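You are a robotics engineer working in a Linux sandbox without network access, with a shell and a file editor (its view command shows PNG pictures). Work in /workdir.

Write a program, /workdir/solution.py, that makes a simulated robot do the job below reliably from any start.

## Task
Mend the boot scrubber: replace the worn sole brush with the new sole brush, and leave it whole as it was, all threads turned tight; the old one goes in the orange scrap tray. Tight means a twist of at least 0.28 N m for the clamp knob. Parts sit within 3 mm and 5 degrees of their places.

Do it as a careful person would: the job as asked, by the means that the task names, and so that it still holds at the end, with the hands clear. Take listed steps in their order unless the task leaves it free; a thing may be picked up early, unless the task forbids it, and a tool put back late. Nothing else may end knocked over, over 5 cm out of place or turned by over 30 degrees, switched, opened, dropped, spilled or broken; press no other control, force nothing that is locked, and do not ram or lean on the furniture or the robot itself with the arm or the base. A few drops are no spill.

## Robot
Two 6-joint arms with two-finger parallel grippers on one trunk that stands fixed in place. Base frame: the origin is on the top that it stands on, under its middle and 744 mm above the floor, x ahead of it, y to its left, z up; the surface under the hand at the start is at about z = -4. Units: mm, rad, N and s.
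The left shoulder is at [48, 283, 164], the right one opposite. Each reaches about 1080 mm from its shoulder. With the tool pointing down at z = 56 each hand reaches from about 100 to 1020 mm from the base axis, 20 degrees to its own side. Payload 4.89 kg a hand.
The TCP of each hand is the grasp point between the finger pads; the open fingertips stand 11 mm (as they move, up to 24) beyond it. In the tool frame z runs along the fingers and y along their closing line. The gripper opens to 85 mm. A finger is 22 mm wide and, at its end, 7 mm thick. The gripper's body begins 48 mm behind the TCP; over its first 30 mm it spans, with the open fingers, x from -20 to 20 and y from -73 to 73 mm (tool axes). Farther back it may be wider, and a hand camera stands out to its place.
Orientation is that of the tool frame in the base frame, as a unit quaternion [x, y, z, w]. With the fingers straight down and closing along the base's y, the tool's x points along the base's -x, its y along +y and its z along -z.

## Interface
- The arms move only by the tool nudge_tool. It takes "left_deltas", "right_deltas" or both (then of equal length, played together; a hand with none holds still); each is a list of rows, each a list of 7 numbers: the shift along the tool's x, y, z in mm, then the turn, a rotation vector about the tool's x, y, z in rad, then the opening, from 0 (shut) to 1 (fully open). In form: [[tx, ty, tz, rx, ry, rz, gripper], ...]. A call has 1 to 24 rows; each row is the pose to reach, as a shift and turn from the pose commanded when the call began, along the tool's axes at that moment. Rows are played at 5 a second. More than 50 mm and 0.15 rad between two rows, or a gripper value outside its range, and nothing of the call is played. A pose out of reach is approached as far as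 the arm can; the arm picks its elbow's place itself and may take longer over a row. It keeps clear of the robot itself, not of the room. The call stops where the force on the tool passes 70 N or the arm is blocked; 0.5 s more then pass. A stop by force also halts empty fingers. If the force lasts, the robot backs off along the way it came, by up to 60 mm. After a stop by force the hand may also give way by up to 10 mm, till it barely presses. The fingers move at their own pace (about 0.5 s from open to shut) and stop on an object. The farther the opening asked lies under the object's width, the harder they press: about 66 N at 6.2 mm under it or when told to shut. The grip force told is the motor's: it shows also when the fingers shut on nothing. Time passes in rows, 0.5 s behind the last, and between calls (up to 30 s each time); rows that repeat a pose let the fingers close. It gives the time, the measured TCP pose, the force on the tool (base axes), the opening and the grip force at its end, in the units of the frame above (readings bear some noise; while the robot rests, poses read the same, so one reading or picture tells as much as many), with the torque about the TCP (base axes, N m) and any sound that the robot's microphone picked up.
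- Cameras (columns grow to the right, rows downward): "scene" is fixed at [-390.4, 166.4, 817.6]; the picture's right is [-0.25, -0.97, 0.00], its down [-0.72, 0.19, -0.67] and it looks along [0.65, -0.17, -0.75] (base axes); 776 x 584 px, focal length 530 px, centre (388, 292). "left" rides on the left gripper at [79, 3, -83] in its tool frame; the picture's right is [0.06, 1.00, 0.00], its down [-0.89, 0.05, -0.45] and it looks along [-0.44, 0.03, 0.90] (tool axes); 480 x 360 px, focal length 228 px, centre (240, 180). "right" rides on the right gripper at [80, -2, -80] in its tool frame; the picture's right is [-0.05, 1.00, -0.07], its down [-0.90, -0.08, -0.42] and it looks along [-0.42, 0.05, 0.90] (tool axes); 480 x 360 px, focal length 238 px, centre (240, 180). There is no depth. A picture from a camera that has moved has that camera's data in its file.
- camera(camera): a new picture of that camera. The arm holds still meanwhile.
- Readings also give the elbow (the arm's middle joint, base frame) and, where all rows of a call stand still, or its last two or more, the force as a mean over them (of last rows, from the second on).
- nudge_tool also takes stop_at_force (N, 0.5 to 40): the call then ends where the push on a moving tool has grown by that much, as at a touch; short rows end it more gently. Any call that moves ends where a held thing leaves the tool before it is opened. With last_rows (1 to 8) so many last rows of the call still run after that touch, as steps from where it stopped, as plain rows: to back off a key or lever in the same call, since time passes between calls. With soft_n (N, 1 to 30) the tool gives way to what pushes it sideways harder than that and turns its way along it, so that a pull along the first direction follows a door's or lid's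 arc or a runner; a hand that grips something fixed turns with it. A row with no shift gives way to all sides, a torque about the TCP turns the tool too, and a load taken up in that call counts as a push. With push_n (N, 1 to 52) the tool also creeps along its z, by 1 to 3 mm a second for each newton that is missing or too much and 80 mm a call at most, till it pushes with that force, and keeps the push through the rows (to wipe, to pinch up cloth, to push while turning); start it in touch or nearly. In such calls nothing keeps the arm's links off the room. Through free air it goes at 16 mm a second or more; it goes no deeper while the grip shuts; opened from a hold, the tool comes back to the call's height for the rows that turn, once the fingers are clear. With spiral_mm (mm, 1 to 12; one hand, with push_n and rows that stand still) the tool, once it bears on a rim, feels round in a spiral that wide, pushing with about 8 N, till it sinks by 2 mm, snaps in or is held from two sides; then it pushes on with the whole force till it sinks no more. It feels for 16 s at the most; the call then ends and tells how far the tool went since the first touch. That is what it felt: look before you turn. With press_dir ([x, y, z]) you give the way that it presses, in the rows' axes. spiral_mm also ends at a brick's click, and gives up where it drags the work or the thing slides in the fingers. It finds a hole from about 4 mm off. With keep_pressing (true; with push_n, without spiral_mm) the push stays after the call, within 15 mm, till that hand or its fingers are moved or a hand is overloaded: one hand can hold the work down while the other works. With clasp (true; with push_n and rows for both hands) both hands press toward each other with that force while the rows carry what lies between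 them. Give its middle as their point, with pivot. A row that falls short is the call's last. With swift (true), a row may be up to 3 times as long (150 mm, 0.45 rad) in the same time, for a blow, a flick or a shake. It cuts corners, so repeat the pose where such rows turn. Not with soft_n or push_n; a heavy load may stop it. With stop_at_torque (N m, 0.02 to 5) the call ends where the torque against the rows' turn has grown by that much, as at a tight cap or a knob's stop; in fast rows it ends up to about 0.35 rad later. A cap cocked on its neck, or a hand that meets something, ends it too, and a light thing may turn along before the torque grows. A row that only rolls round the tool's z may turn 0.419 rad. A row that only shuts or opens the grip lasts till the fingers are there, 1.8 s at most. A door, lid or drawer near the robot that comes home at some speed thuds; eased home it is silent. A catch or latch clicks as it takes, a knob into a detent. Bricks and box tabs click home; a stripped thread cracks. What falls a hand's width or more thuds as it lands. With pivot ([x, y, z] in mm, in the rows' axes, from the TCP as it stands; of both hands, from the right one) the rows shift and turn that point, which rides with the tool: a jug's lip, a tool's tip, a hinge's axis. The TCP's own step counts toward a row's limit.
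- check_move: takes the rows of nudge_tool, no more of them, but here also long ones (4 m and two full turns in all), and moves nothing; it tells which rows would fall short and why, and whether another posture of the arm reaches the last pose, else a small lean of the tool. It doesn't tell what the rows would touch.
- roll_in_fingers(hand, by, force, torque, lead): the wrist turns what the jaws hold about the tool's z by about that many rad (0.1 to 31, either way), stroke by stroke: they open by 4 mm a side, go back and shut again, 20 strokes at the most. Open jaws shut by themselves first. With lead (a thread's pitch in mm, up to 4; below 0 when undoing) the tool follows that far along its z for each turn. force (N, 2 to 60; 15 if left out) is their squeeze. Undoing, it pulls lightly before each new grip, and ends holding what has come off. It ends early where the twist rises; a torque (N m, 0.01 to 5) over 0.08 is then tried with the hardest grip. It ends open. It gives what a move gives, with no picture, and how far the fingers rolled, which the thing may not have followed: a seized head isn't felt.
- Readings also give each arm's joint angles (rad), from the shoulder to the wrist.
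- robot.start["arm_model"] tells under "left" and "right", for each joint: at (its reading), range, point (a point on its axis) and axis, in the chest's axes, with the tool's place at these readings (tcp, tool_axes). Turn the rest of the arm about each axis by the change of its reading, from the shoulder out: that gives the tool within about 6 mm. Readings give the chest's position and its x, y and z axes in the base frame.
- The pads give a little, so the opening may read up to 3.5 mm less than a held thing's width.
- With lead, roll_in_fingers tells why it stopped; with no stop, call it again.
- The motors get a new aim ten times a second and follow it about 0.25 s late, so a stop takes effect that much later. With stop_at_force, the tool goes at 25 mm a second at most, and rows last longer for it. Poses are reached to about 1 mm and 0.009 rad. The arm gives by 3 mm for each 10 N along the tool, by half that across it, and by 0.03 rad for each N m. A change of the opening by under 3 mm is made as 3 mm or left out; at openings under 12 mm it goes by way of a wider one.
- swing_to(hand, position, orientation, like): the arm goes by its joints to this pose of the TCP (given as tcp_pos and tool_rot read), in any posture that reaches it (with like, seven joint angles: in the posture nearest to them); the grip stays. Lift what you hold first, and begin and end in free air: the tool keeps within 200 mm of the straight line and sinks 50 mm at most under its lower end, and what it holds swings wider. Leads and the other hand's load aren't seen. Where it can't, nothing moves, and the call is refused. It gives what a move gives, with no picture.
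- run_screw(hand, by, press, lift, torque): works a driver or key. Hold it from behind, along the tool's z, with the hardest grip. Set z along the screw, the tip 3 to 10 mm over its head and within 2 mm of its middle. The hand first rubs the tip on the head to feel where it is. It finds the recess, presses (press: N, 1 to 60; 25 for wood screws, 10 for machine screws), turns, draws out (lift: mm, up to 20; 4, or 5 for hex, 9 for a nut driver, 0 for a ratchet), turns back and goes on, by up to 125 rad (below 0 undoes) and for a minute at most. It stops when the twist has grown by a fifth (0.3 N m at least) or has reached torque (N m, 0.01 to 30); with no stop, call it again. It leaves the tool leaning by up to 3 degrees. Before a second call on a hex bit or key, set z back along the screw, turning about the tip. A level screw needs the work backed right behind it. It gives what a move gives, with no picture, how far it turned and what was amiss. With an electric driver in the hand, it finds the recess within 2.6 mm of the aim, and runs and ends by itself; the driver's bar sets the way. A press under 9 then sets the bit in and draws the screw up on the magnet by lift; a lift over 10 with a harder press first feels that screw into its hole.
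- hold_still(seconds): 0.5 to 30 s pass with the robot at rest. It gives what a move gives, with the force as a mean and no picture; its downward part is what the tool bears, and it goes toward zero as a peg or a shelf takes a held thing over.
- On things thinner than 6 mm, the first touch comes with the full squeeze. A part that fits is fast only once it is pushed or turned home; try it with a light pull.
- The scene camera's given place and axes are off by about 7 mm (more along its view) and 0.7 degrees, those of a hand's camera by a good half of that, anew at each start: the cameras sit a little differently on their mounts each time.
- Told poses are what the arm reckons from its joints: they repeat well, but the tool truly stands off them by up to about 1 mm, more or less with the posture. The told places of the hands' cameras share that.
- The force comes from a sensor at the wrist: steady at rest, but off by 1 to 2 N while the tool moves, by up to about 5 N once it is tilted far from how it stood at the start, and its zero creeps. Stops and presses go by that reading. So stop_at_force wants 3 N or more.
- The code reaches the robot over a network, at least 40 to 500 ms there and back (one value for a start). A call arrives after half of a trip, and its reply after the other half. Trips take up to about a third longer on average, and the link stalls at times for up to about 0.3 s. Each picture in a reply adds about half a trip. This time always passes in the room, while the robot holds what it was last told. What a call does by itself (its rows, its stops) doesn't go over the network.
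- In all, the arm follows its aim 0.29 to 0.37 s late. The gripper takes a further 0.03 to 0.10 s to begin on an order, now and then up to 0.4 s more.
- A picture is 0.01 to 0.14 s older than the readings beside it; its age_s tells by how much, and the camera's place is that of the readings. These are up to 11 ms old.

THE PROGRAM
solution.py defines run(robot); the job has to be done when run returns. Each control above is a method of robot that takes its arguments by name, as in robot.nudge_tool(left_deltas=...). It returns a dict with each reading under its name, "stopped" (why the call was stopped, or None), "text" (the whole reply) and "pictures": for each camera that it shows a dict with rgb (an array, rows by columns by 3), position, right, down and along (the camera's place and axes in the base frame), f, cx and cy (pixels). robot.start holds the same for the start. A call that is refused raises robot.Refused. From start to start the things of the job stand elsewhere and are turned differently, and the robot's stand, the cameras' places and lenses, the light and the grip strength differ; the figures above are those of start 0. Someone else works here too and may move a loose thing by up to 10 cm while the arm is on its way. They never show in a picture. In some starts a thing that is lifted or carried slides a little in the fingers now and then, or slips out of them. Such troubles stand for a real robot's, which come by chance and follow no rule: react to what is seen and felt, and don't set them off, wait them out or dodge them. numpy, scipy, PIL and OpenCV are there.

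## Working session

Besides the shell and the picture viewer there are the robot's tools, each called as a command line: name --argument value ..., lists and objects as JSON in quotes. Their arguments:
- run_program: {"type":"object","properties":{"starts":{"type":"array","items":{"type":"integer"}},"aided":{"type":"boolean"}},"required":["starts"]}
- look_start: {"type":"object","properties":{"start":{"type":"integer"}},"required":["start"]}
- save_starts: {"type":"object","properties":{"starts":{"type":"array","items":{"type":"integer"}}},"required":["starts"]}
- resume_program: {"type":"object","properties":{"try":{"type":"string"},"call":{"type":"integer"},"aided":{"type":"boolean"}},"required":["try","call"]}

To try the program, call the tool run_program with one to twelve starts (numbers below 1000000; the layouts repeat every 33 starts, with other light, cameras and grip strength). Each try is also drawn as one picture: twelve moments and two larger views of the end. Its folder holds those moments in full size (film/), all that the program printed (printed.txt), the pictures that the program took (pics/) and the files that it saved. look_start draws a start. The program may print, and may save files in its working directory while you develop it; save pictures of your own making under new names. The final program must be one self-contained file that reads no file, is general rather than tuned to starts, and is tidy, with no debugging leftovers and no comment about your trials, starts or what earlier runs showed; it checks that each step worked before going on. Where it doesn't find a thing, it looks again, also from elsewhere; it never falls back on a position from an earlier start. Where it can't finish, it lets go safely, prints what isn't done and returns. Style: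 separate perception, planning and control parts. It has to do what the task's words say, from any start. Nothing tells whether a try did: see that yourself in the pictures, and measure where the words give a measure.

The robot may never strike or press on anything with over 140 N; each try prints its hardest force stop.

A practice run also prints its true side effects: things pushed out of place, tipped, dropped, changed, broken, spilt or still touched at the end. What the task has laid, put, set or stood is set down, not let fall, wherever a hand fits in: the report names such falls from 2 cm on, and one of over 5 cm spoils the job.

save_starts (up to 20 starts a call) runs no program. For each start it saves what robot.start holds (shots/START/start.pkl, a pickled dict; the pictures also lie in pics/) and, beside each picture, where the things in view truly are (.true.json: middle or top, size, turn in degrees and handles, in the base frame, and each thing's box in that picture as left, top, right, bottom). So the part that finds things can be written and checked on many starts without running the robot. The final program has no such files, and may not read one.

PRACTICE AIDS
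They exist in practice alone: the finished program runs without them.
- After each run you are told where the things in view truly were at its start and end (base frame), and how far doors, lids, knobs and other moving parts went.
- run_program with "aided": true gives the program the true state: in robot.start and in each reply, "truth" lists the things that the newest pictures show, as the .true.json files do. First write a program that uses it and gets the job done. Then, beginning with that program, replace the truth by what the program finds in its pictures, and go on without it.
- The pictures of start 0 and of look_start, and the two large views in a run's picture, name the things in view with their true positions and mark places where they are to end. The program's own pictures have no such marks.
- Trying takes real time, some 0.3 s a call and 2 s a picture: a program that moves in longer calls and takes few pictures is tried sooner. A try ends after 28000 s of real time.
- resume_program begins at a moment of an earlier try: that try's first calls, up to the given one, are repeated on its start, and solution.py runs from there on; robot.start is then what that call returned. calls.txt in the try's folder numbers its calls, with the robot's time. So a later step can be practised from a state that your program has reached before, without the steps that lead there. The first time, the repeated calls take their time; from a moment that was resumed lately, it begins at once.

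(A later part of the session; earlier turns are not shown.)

View /workdir/view/a.png

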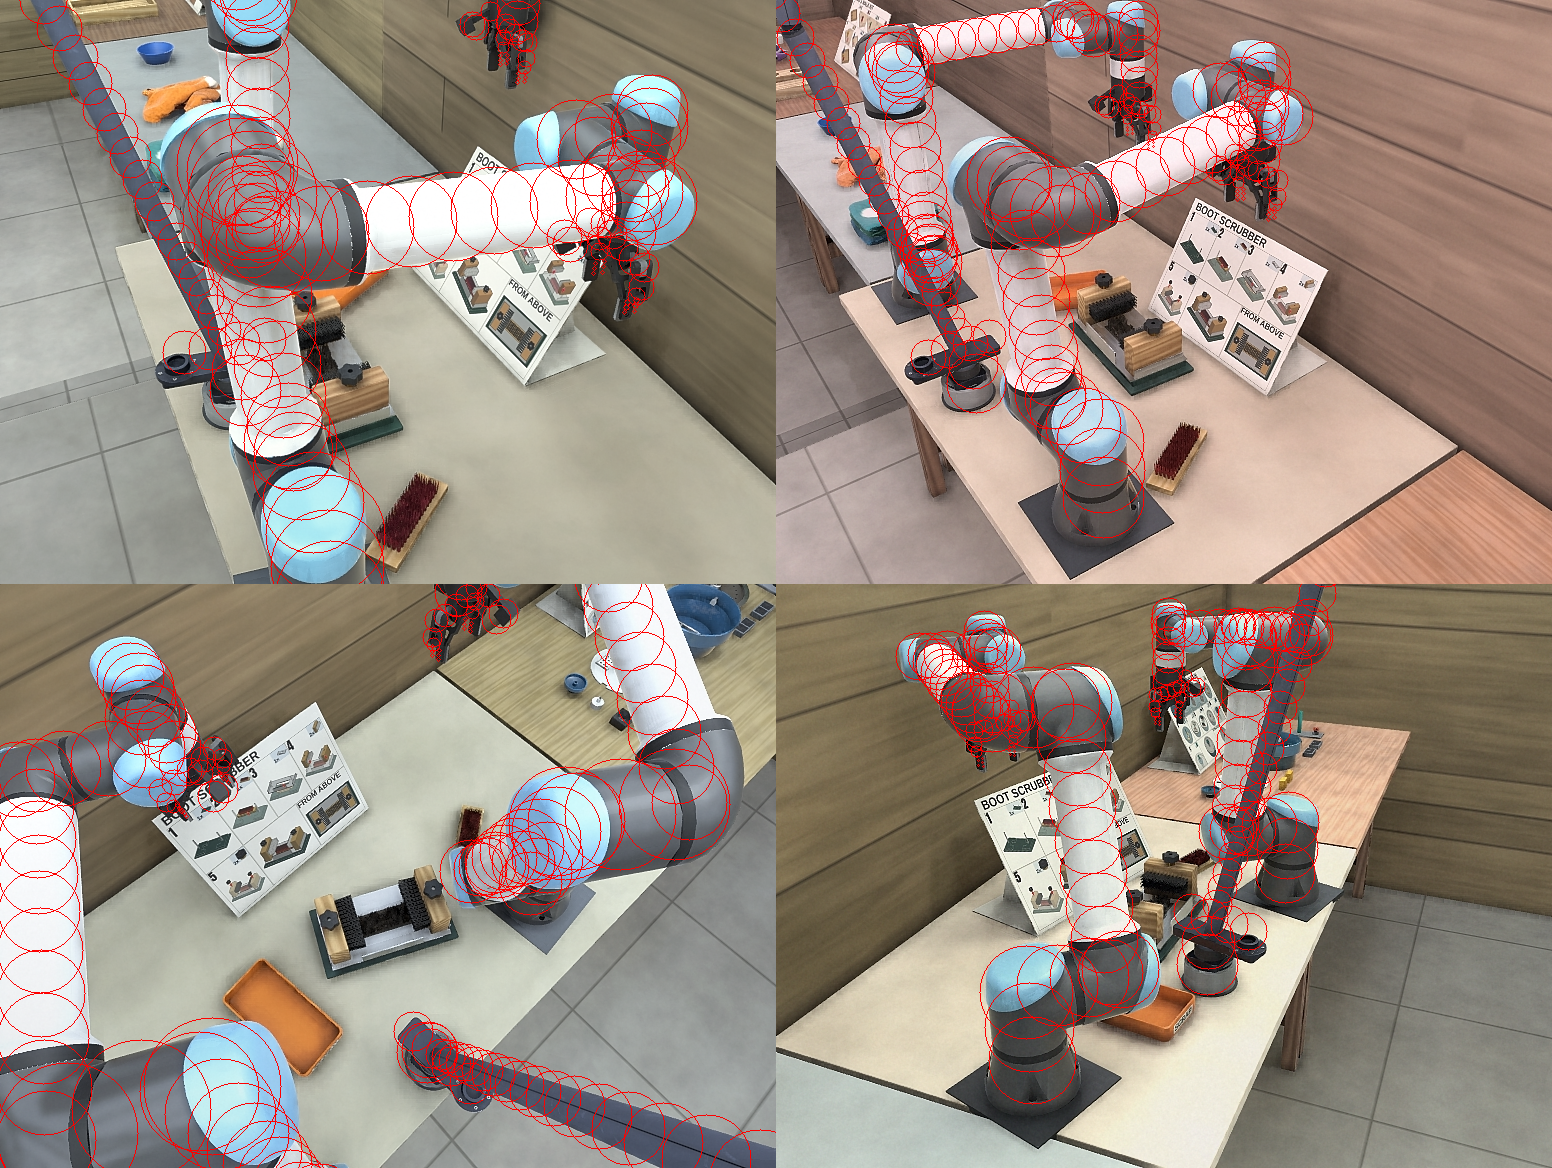

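```bash
cd /workdir && ls && ls src dev runs
```

```text
dev
pics
runs
shots
solution.py
src
start0
view
dev:
e1.py
e2.py
e3.py
e4.py
e5.py
lib0.py
list.py
mont.py
t_kin.py

runs:
003_start1
004_start1
005_start1
006_start1
007_start1
008_start1
009_start1
010_start1
011_start1
012_start1
013_start1
014_start1
015_start1
016_start1

src:
a_geometry.py
d_kinematics.py
```

```bash
cd /workdir && cat src/a_geometry.py src/d_kinematics.py
```

```text
"""Mend the boot scrubber: swap its worn sole brush for the new one.

The file has four parts: geometry (shapes of the parts), perception (what the
hand cameras show), planning (reach, clearance, grasps, parking) and control
(moves, skills and the job).  Units are mm, rad and N; poses are 4 x 4 matrices.
"""
import itertools
from dataclasses import dataclass, field

import cv2
import numpy as np
from scipy import ndimage
from scipy.spatial.transform import Rotation

# =============================================================================
# Geometry
# =============================================================================

SIDES = ("left", "right")
X, Y, Z = np.eye(3)
FULL_OPENING = 85.0


class Trouble(Exception):
    """A step did not work out."""


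def pose(position=(0, 0, 0), rotation=None):
    result = np.eye(4)
    result[:3, 3] = position
    if rotation is not None:
        result[:3, :3] = rotation
    return result


def turn(vector):
    return Rotation.from_rotvec(vector).as_matrix()


def flat_pose(x, y, z, yaw):
    return pose((x, y, z), turn(yaw * Z))


def pointing_down(yaw, pitch=0.0):
    """Tool axes with the fingers down; a positive pitch brings the camera over them."""
    return turn(yaw * Z) @ np.diag([-1.0, 1.0, -1.0]) @ turn(pitch * Y)


def inverse(frame):
    return pose(-frame[:3, :3].T @ frame[:3, 3], frame[:3, :3].T)


def apply(frame, points):
    return np.asarray(points, float) @ frame[:3, :3].T + frame[:3, 3]


def shifted(frame, offset):
    return pose(frame[:3, 3] + offset, frame[:3, :3])


def yaw_of(frame):
    return float(np.arctan2(frame[1, 0], frame[0, 0]))


def tilt_of(frame):
    return float(np.arccos(np.clip(frame[2, 2], -1, 1)))


def step_between(first, second):
    """Shift and rotation vector from one pose to another, in the first one's axes."""
    step = inverse(first) @ second
    return step[:3, 3], Rotation.from_matrix(step[:3, :3]).as_rotvec()


def gap_between(first, second):
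    """Distance and angle between two poses."""
    return tuple(float(np.linalg.norm(part)) for part in step_between(first, second))


def straight_line(first, second, stride, twist=0.13):
    """Evenly spaced poses after the first up to the second."""
    shift, spin = step_between(first, second)
    count = int(max(1, np.ceil(np.linalg.norm(shift) / stride), np.ceil(np.linalg.norm(spin) / twist)))
    return [first @ pose(shift * k / count, turn(spin * k / count)) for k in range(1, count + 1)]


def unit(vectors):
    return vectors / np.maximum(np.linalg.norm(vectors, axis=-1, keepdims=True), 1e-9)


def wrapped(angle, period=2 * np.pi):
    return (angle + period / 2) % period - period / 2


def fingertip_reach(opening):
    """How far the fingertips stand beyond the TCP: they swing outward as they shut."""
    return np.sqrt(57.0 ** 2 - (opening / 2 - 6.2) ** 2) - 33.0


@dataclass
class Box:
    frame: np.ndarray
    half: np.ndarray

    @staticmethod
    def spanning(xs, ys, zs):
        spans = np.array([xs, ys, zs], float)
        return Box(pose(spans.mean(1)), np.abs(spans[:, 1] - spans[:, 0]) / 2)

    def placed(self, frame, scale=1.0):
        return Box(frame @ pose(self.frame[:3, 3] * scale, self.frame[:3, :3]), self.half * scale)

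    def grown(self, margin):
        return Box(self.frame, self.half + margin)

    def local(self, points):
        return (points - self.frame[:3, 3]) @ self.frame[:3, :3]

    def corners(self):
        return apply(self.frame, np.array(list(itertools.product((-1, 1), repeat=3))) * self.half)

    def lattice(self, spacing):
        """Points spread over the box's surface."""
        axes = [np.linspace(-h, h, max(2, int(np.ceil(2 * h / spacing)) + 1)) for h in self.half]
        points = np.stack(np.meshgrid(*axes), -1).reshape(-1, 3)
        return apply(self.frame, points[(np.abs(points) > self.half - 1e-6).any(1)])

    def distance(self, points):
        excess = np.abs(self.local(points)) - self.half
        return np.linalg.norm(np.maximum(excess, 0), axis=-1) + np.minimum(excess.max(-1), 0)

    def hides(self, eye, points):
        """Which of the points lie behind or inside the box, seen from the eye."""
        origin = self.local(eye)
        rays = self.local(points) - origin
        rays = np.where(np.abs(rays) < 1e-9, 1e-9, rays)
        low, high = (-self.half - origin) / rays, (self.half - origin) / rays
        enter, leave = np.minimum(low, high).max(-1), np.maximum(low, high).min(-1)
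        return (enter < leave) & (leave > 0) & (enter < 1)


# =============================================================================
# Planning
# =============================================================================

def hand_spheres(opening):
    """The gripper and its camera as spheres (x, y, z, radius) in the tool frame."""
    tip, half = fingertip_reach(opening), opening / 2
    spheres = [(0, 0, -125, 41), (0, 0, -92, 40), (0, 0, -68, 21),
               (55, 0, -115, 20), (84, -9, -92, 24), (84, 9, -92, 24)]
    for sign in (-1, 1):
        spheres += [(x, sign * (half + 3.5), tip - back, 4) for x in (-7, 7) for back in (4, 13, 22)]
        spheres += [(0, sign * (half + 11), tip - 36, 13), (0, sign * (half + 16), tip - 54, 17),
                    (0, sign * 30, -68, 21), (0, sign * 54, -72, 20)]
    return np.array(spheres, float)


def mast_spheres():
    """The post that stands between the two arms."""
    spheres = [(0, 0, 20, 62), (0, 0, 70, 52)] + [(x, 0, 125, 36) for x in (-85, -45, 0, 42)]
    spheres += [(-10 - 0.27 * (z - 130), 0, z, 28) for z in range(160, 1000, 35)]
    return np.array(spheres, float)


class Kinematics:
    """One arm in its elbow-up posture.

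    A posture is (heading, shoulder, elbow, wrist slope, lean, roll).  Between
    two postures with the tool upright, a straight line keeps it upright.
    """
    LIMIT_MARGIN = 0.11

    def __init__(self, model, chest):
        points = np.array(model["point"], float) + chest
        across = np.array(model["axis"][1], float)

        def in_plane(vector):
            return float(np.linalg.norm(vector - across * (vector @ across)))

        self.base = points[0]
        self.sign = np.sign(self.base[1])
        self.upper = in_plane(points[3] - points[1])
        self.fore = in_plane(points[4] - points[3])
        self.offset = abs((points[5] - points[0]) @ across)
        self.wrist = abs((points[6] - points[5]) @ np.array(model["axis"][5]))
        self.hand = abs((np.array(model["tcp"]) + chest - points[5]) @ np.array(model["axis"][6]))
        self.limits = np.array(model["range"], float)[[0, 1, 3, 4, 6]] + [self.LIMIT_MARGIN, -self.LIMIT_MARGIN]

    def _axes(self, heading):
        zero = np.zeros_like(heading)
        return (np.stack([np.cos(heading), np.sin(heading), zero], -1),
                self.sign * np.stack([np.sin(heading), -np.cos(heading), zero], -1))

    def solve(self, tools):
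        """Postures for an array of tool poses, and which of them are in reach."""
        tools = np.asarray(tools).reshape(-1, 4, 4)
        along = tools[:, :3, 2]
        centre = tools[:, :3, 3] - self.hand * along - self.base
        radius = np.maximum(np.hypot(centre[:, 0], centre[:, 1]), 1e-6)
        heading = wrapped(np.arctan2(centre[:, 1], centre[:, 0])
                          + self.sign * np.arcsin(np.minimum(self.offset / radius, 1)))
        ahead, inward = self._axes(heading)
        slope = np.arctan2((along * ahead).sum(1), -along[:, 2])
        lean = np.arcsin(np.clip((along * inward).sum(1), -1, 1))
        out = (centre * ahead).sum(1) - self.wrist * np.cos(slope)
        up = centre[:, 2] - self.wrist * np.sin(slope)
        cosine = (out ** 2 + up ** 2 - self.upper ** 2 - self.fore ** 2) / (2 * self.upper * self.fore)
        elbow = np.arccos(np.clip(cosine, -1, 1))
        shoulder = np.arctan2(out, up) - np.arctan2(self.fore * np.sin(elbow), self.upper + self.fore * np.cos(elbow))
        link = ahead * np.cos(slope)[:, None] + Z * np.sin(slope)[:, None]
        roll = np.arctan2((link * tools[:, :3, 1]).sum(1), -(link * tools[:, :3, 0]).sum(1))
        joints = np.stack([heading, shoulder, elbow, shoulder + elbow + slope, roll], -1)
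        reached = ((joints >= self.limits[:, 0]) & (joints <= self.limits[:, 1])).all(1)
        reached &= (radius > self.offset + 20) & (np.abs(lean) < 1.2) & (elbow > 0.3)
        return np.stack([heading, shoulder, elbow, slope, lean, roll], -1), reached

    def _chain(self, postures):
        heading, shoulder, elbow, slope, lean, roll = (a[:, None] for a in np.reshape(postures, (-1, 6)).T)
        ahead, inward = self._axes(heading[:, 0])
        knee = self.base + self.upper * (ahead * np.sin(shoulder) + Z * np.cos(shoulder))
        wrist = knee + self.fore * (ahead * np.sin(shoulder + elbow) + Z * np.cos(shoulder + elbow))
        link = ahead * np.cos(slope) + Z * np.sin(slope)
        centre = wrist + self.offset * inward + self.wrist * link
        along = (ahead * np.sin(slope) - Z * np.cos(slope)) * np.cos(lean) + inward * np.sin(lean)
        x_axis = -link * np.cos(roll) - np.cross(along, link) * np.sin(roll)
        tools = np.tile(np.eye(4), (len(ahead), 1, 1))
        tools[:, :3] = np.stack([x_axis, np.cross(along, x_axis), along, centre + self.hand * along], -1)
        return inward, knee, wrist, centre, tools

    def tools(self, postures):
        return self._chain(postures)[-1]

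    def spheres(self, postures):
        """The arm's links as spheres: an array of postures by spheres by (x, y, z, radius)."""
        inward, knee, wrist, centre, tools = self._chain(postures)
        base, along = self.base + 0 * knee, tools[:, :3, 2]
        links = [(base - 130 * Z, base, 3, 72), (base + 50 * inward, base + 155 * inward, 3, 64),
                 (base + 138 * inward, knee + 138 * inward, 9, 54), (knee + 25 * inward, knee + 150 * inward, 3, 62),
                 (knee + 7 * inward, wrist + 7 * inward, 10, 43), (wrist - 13 * inward, wrist + 90 * inward, 3, 45),
                 (wrist + self.offset * inward, centre, 3, 47), (centre - 20 * along, centre + 85 * along, 4, 43)]
        balls = [np.concatenate([start + (end - start) * t, np.full((len(knee), 1), radius)], 1)
                 for start, end, count, radius in links for t in np.linspace(0, 1, count)]
        return np.stack(balls, 1)
```

```bash
cd /workdir && cat dev/lib0.py; cat dev/mont.py; cat shots/1/pics/*right*.true.json; cat shots/1/pics/*right.json
```

```text
import numpy as np, pickle, json
from scipy.spatial.transform import Rotation as Rot
def down(yaw, pitch=0.0):
    return Rot.from_euler('z', yaw).as_matrix() @ np.diag([-1.,1,-1]) @ Rot.from_euler('y', pitch).as_matrix()
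class H:
    def __init__(s, robot, side):
        s.robot=robot; s.side=side; s.r=robot.start; s.sync(); s.g=min(1,s.r[side+'_width']/85)
        if s.r[side+'_grip_force']>5: s.g=0
    def sync(s):
        s.p=np.array(s.r[s.side+'_tcp_pos'],float); s.R=Rot.from_quat(s.r[s.side+'_tool_rot']).as_matrix()
    def show(s,tag=''):
        r=s.r;k=s.side
        e=Rot.from_matrix(Rot.from_quat(r[k+'_tool_rot']).as_matrix()@s.R.T).as_rotvec()
        print(tag,k,'t',r['t'],'pos',r[k+'_tcp_pos'],'err',np.round(np.array(r[k+'_tcp_pos'])-s.p,1),np.round(e,3),'F',r[k+'_force'],'T',r[k+'_torque'],'w',r[k+'_width'],r[k+'_grip_force'],(r['stopped'] or '')[:60])
    def move(s,p=None,R=None,g=None,step=40,astep=0.14,hold=0,**kw):
        p=s.p if p is None else np.array(p,float); R=s.R if R is None else R
        if g is not None: s.g=g
        while True:
            d=s.R.T@(p-s.p); w=Rot.from_matrix(s.R.T@R).as_rotvec()
            n=int(max(1,np.ceil(np.linalg.norm(d)/step),np.ceil(np.linalg.norm(w)/astep)))
            m=min(n,24-hold)
            rows=[[*(d*i/n),*(w*i/n),s.g] for i in range(1,m+1)]
            rows+= [rows[-1]]*hold
            s.r=s.robot.nudge_tool(**{s.side+'_deltas':[[float(x) for x in r] for r in rows]},**kw)
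            s.p=s.p+s.R@d*m/n; s.R=s.R@Rot.from_rotvec(w*m/n).as_matrix()
            s.show()
            if s.r['stopped'] or 'push_n' in kw or 'soft_n' in kw:
                print(extra(s.r)); s.sync(); return s.r
            if np.linalg.norm(np.array(s.r[s.side+'_tcp_pos'])-s.p)>8: print(extra(s.r)); raise RuntimeError('short')
            if m==n: return s.r
    def check(s,p,R):
        d=s.R.T@(np.array(p)-s.p); w=Rot.from_matrix(s.R.T@R).as_rotvec()
        r=s.robot.check_move(**{s.side+'_deltas':[[*map(float,d),*map(float,w),s.g]]}); print('CHECK',p,{k:v for k,v in r.items() if k!='truth'}); return r
    def look(s,cam=None):
        r=s.robot.camera(camera=cam or s.side); return r
def extra(r):
    return [l for l in r['text'].split('\n') if not l.startswith(('left_','right_','chest','t:')) and 'joints allow' not in l and 'changed by as much' not in l]
def things(r):
    t=r['truth']
    return t['things'] if isinstance(t,dict) and 'things' in t else t
def aim(h,target,dist,yaw,pitch):
    R=down(yaw,pitch); c=np.array([80,0,-81.]); a=np.array([-0.3,0,0.954])
    h.move(np.array(target)-R@(c+a*dist),R)
def tr(r,*names):
    for t in things(r):
        if any(n in t['name'] for n in names): print('    TRUE',t['name'],t.get('centre'),t['yaw'],t.get('tilt'),t.get('foot_top_z'))
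def roll(h,**kw):
    h.r=h.robot.roll_in_fingers(hand=h.side,**kw); h.show('roll'); print(extra(h.r)); h.sync()
    h.g=0 if h.r[h.side+'_grip_force']>3 else h.r[h.side+'_width']/85
import sys
from PIL import Image, ImageDraw
out,cols,sc=sys.argv[1],int(sys.argv[2]),float(sys.argv[3]); fs=sys.argv[4:]
ims=[Image.open(f).convert('RGB') for f in fs]
w=int(max(i.width for i in ims)*sc);h=int(max(i.height for i in ims)*sc)
im=Image.new('RGB',(w*cols,h*((len(ims)+cols-1)//cols)))
for k,i in enumerate(ims):
    j=i.resize((int(i.width*sc),int(i.height*sc)),Image.LANCZOS); ImageDraw.Draw(j).text((2,2),fs[k][-34:],fill=(255,255,0))
    im.paste(j,(w*(k%cols),h*(k//cols)))
im.save(out)
{"time_s": 0.0, "things": [{"name": "scrubber base", "centre": [283.0, -62.0, 63.0], "size": [305.0, 164.0, 134.0], "yaw": -105.0, "tilt": 0, "foot_top_z": [-4.0, 130.0], "box": [252, 0, 408, 55]}, {"name": "new sole brush", "centre": [320.0, -336.0, 17.0], "size": [179.0, 55.0, 42.0], "yaw": -8.0, "tilt": 0, "foot_top_z": [-4.0, 38.0], "box": [175, 0, 208, 66]}, {"name": "scraper frame", "centre": [283.0, -62.0, 42.0], "size": [269.0, 147.0, 36.0], "yaw": -105.0, "tilt": 0, "foot_top_z": [24.0, 60.0], "box": [265, 0, 415, 46]}, {"name": "side brush", "centre": [306.0, 27.0, 69.0], "size": [78.0, 126.0, 84.0], "yaw": -105.0, "tilt": 0, "foot_top_z": [27.0, 111.0], "box": [380, 0, 457, 39]}, {"name": "side brush", "centre": [260.0, -150.0, 69.0], "size": [78.0, 126.0, 84.0], "yaw": 75.0, "tilt": 0, "foot_top_z": [27.0, 111.0]}, {"name": "clamp knob", "centre": [311.0, 45.0, 125.0], "size": [41.0, 41.0, 25.0], "yaw": 71.0, "tilt": 0, "foot_top_z": [112.0, 137.0]}, {"name": "clamp knob", "centre": [255.0, -169.0, 125.0], "size": [41.0, 41.0, 25.0], "yaw": 100.0, "tilt": 0, "foot_top_z": [112.0, 137.0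]}, {"name": "worn sole brush", "centre": [283.0, -62.0, 30.0], "size": [179.0, 55.0, 42.0], "yaw": -105.0, "tilt": 0, "foot_top_z": [9.0, 51.0], "box": [369, 0, 386, 5]}, {"name": "orange scrap tray", "top": [468.0, 198.0, 0.0], "size": [92.0, 224.0], "yaw": -92.0}, {"name": "scrubber leaflet", "centre": [617.0, -165.0, 135.0], "size": [440.0, 202.0, 278.0], "yaw": -94.0, "tilt": 0, "foot_top_z": [-4.0, 274.0], "box": [154, 115, 474, 276]}, {"name": "scrap tray", "centre": [468.0, 198.0, 13.0], "size": [105.0, 238.0, 33.0], "yaw": -92.0, "tilt": 0, "foot_top_z": [-4.0, 30.0], "box": [412, 19, 480, 147]}]}{"position": [438.4, -295.1, 494.4], "right": [0.0225, 0.9964, 0.0819], "down": [0.9169, -0.0532, 0.3956], "along": [0.3985, 0.0663, -0.9148], "f": 233.0, "cx": 240.0, "cy": 180.0, "age_s": 0.108}
```

```bash
cd /workdir && for d in runs/*; do echo $d $(ls $d/pics 2>/dev/null | grep -c png); done; ls runs/003_start1/pics | head -40; python3 dev/mont.py view/a.png 3 0.75 shots/{0,1,2,3,4,5}/pics/000_scene.png
```

```text
runs/003_start1 9
runs/004_start1 12
runs/005_start1 15
runs/006_start1 4
runs/007_start1 9
runs/008_start1 2
runs/009_start1 8
runs/010_start1 2
runs/011_start1 4
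runs/012_start1 14
runs/013_start1 1
runs/014_start1 2
runs/015_start1 1
runs/016_start1 1
000_left.json
000_left.png
000_right.json
000_right.png
000_scene.json
000_scene.png
003_right.json
003_right.png
006_right.json
006_right.png
008_right.json
008_right.png
011_right.json
011_right.png
013_right.json
013_right.png
017_right.json
017_right.png
```

View /workdir/view/a.png

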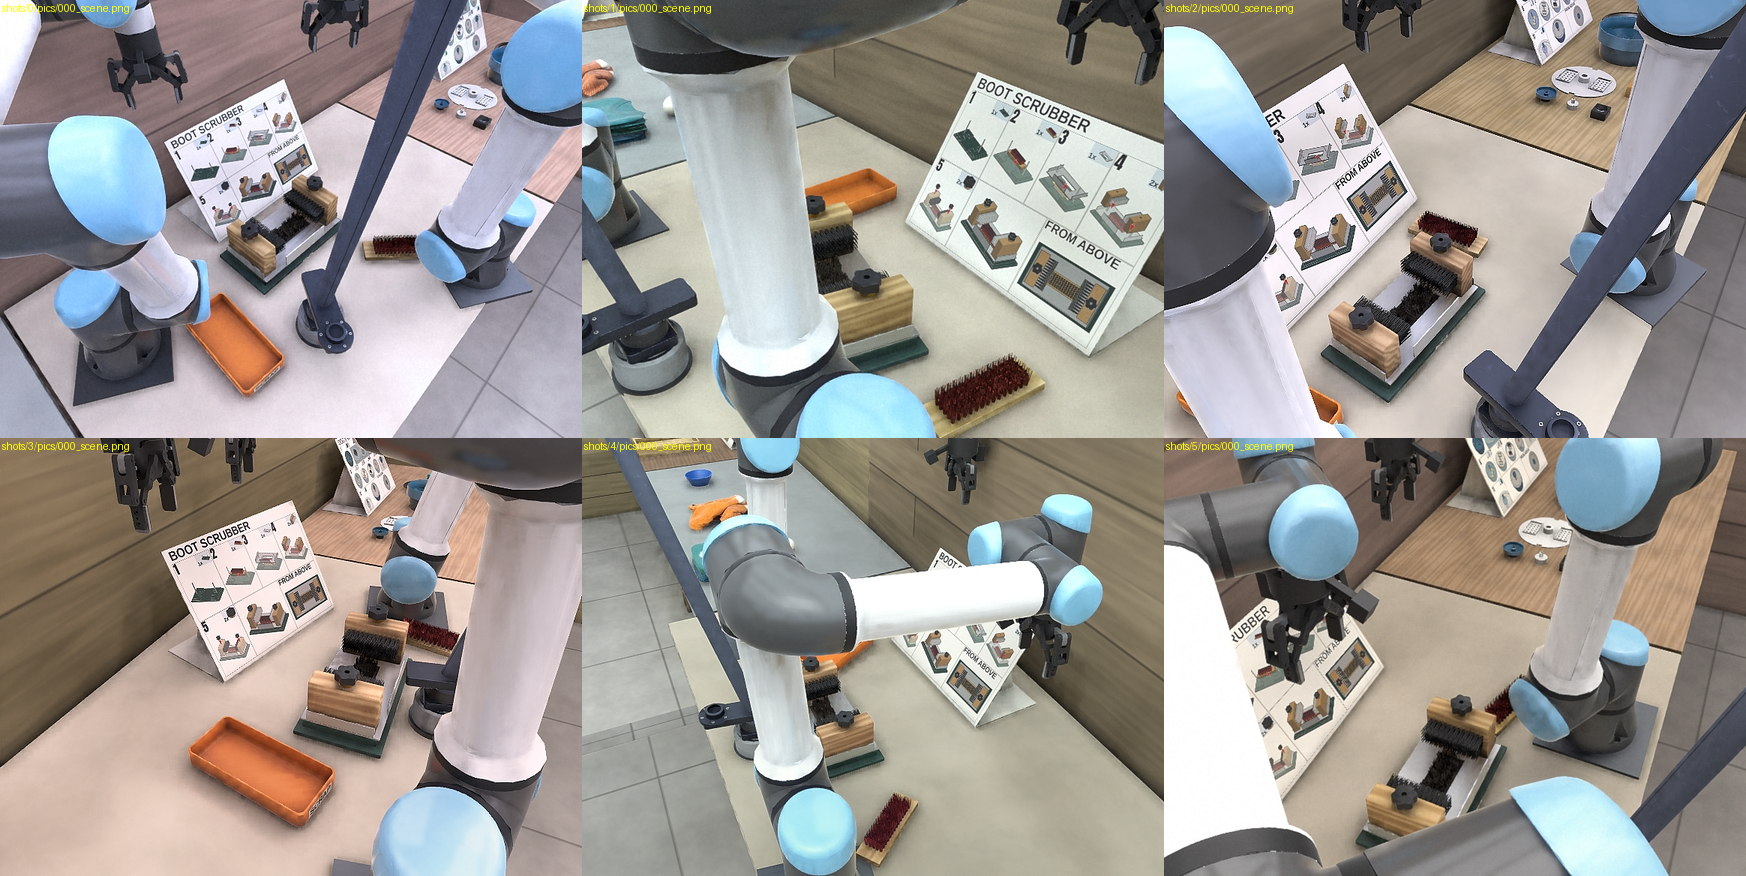

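```bash
cd /workdir && python3 dev/mont.py view/a.png 4 0.95 runs/003_start1/pics/0{03,06,08,11,13,17}_right.png $(ls runs/009_start1/pics/*right.png | tail -3) $(ls runs/012_start1/pics/*left.png | sed -n '2p;5p;8p')
```

```text
(no output)
```

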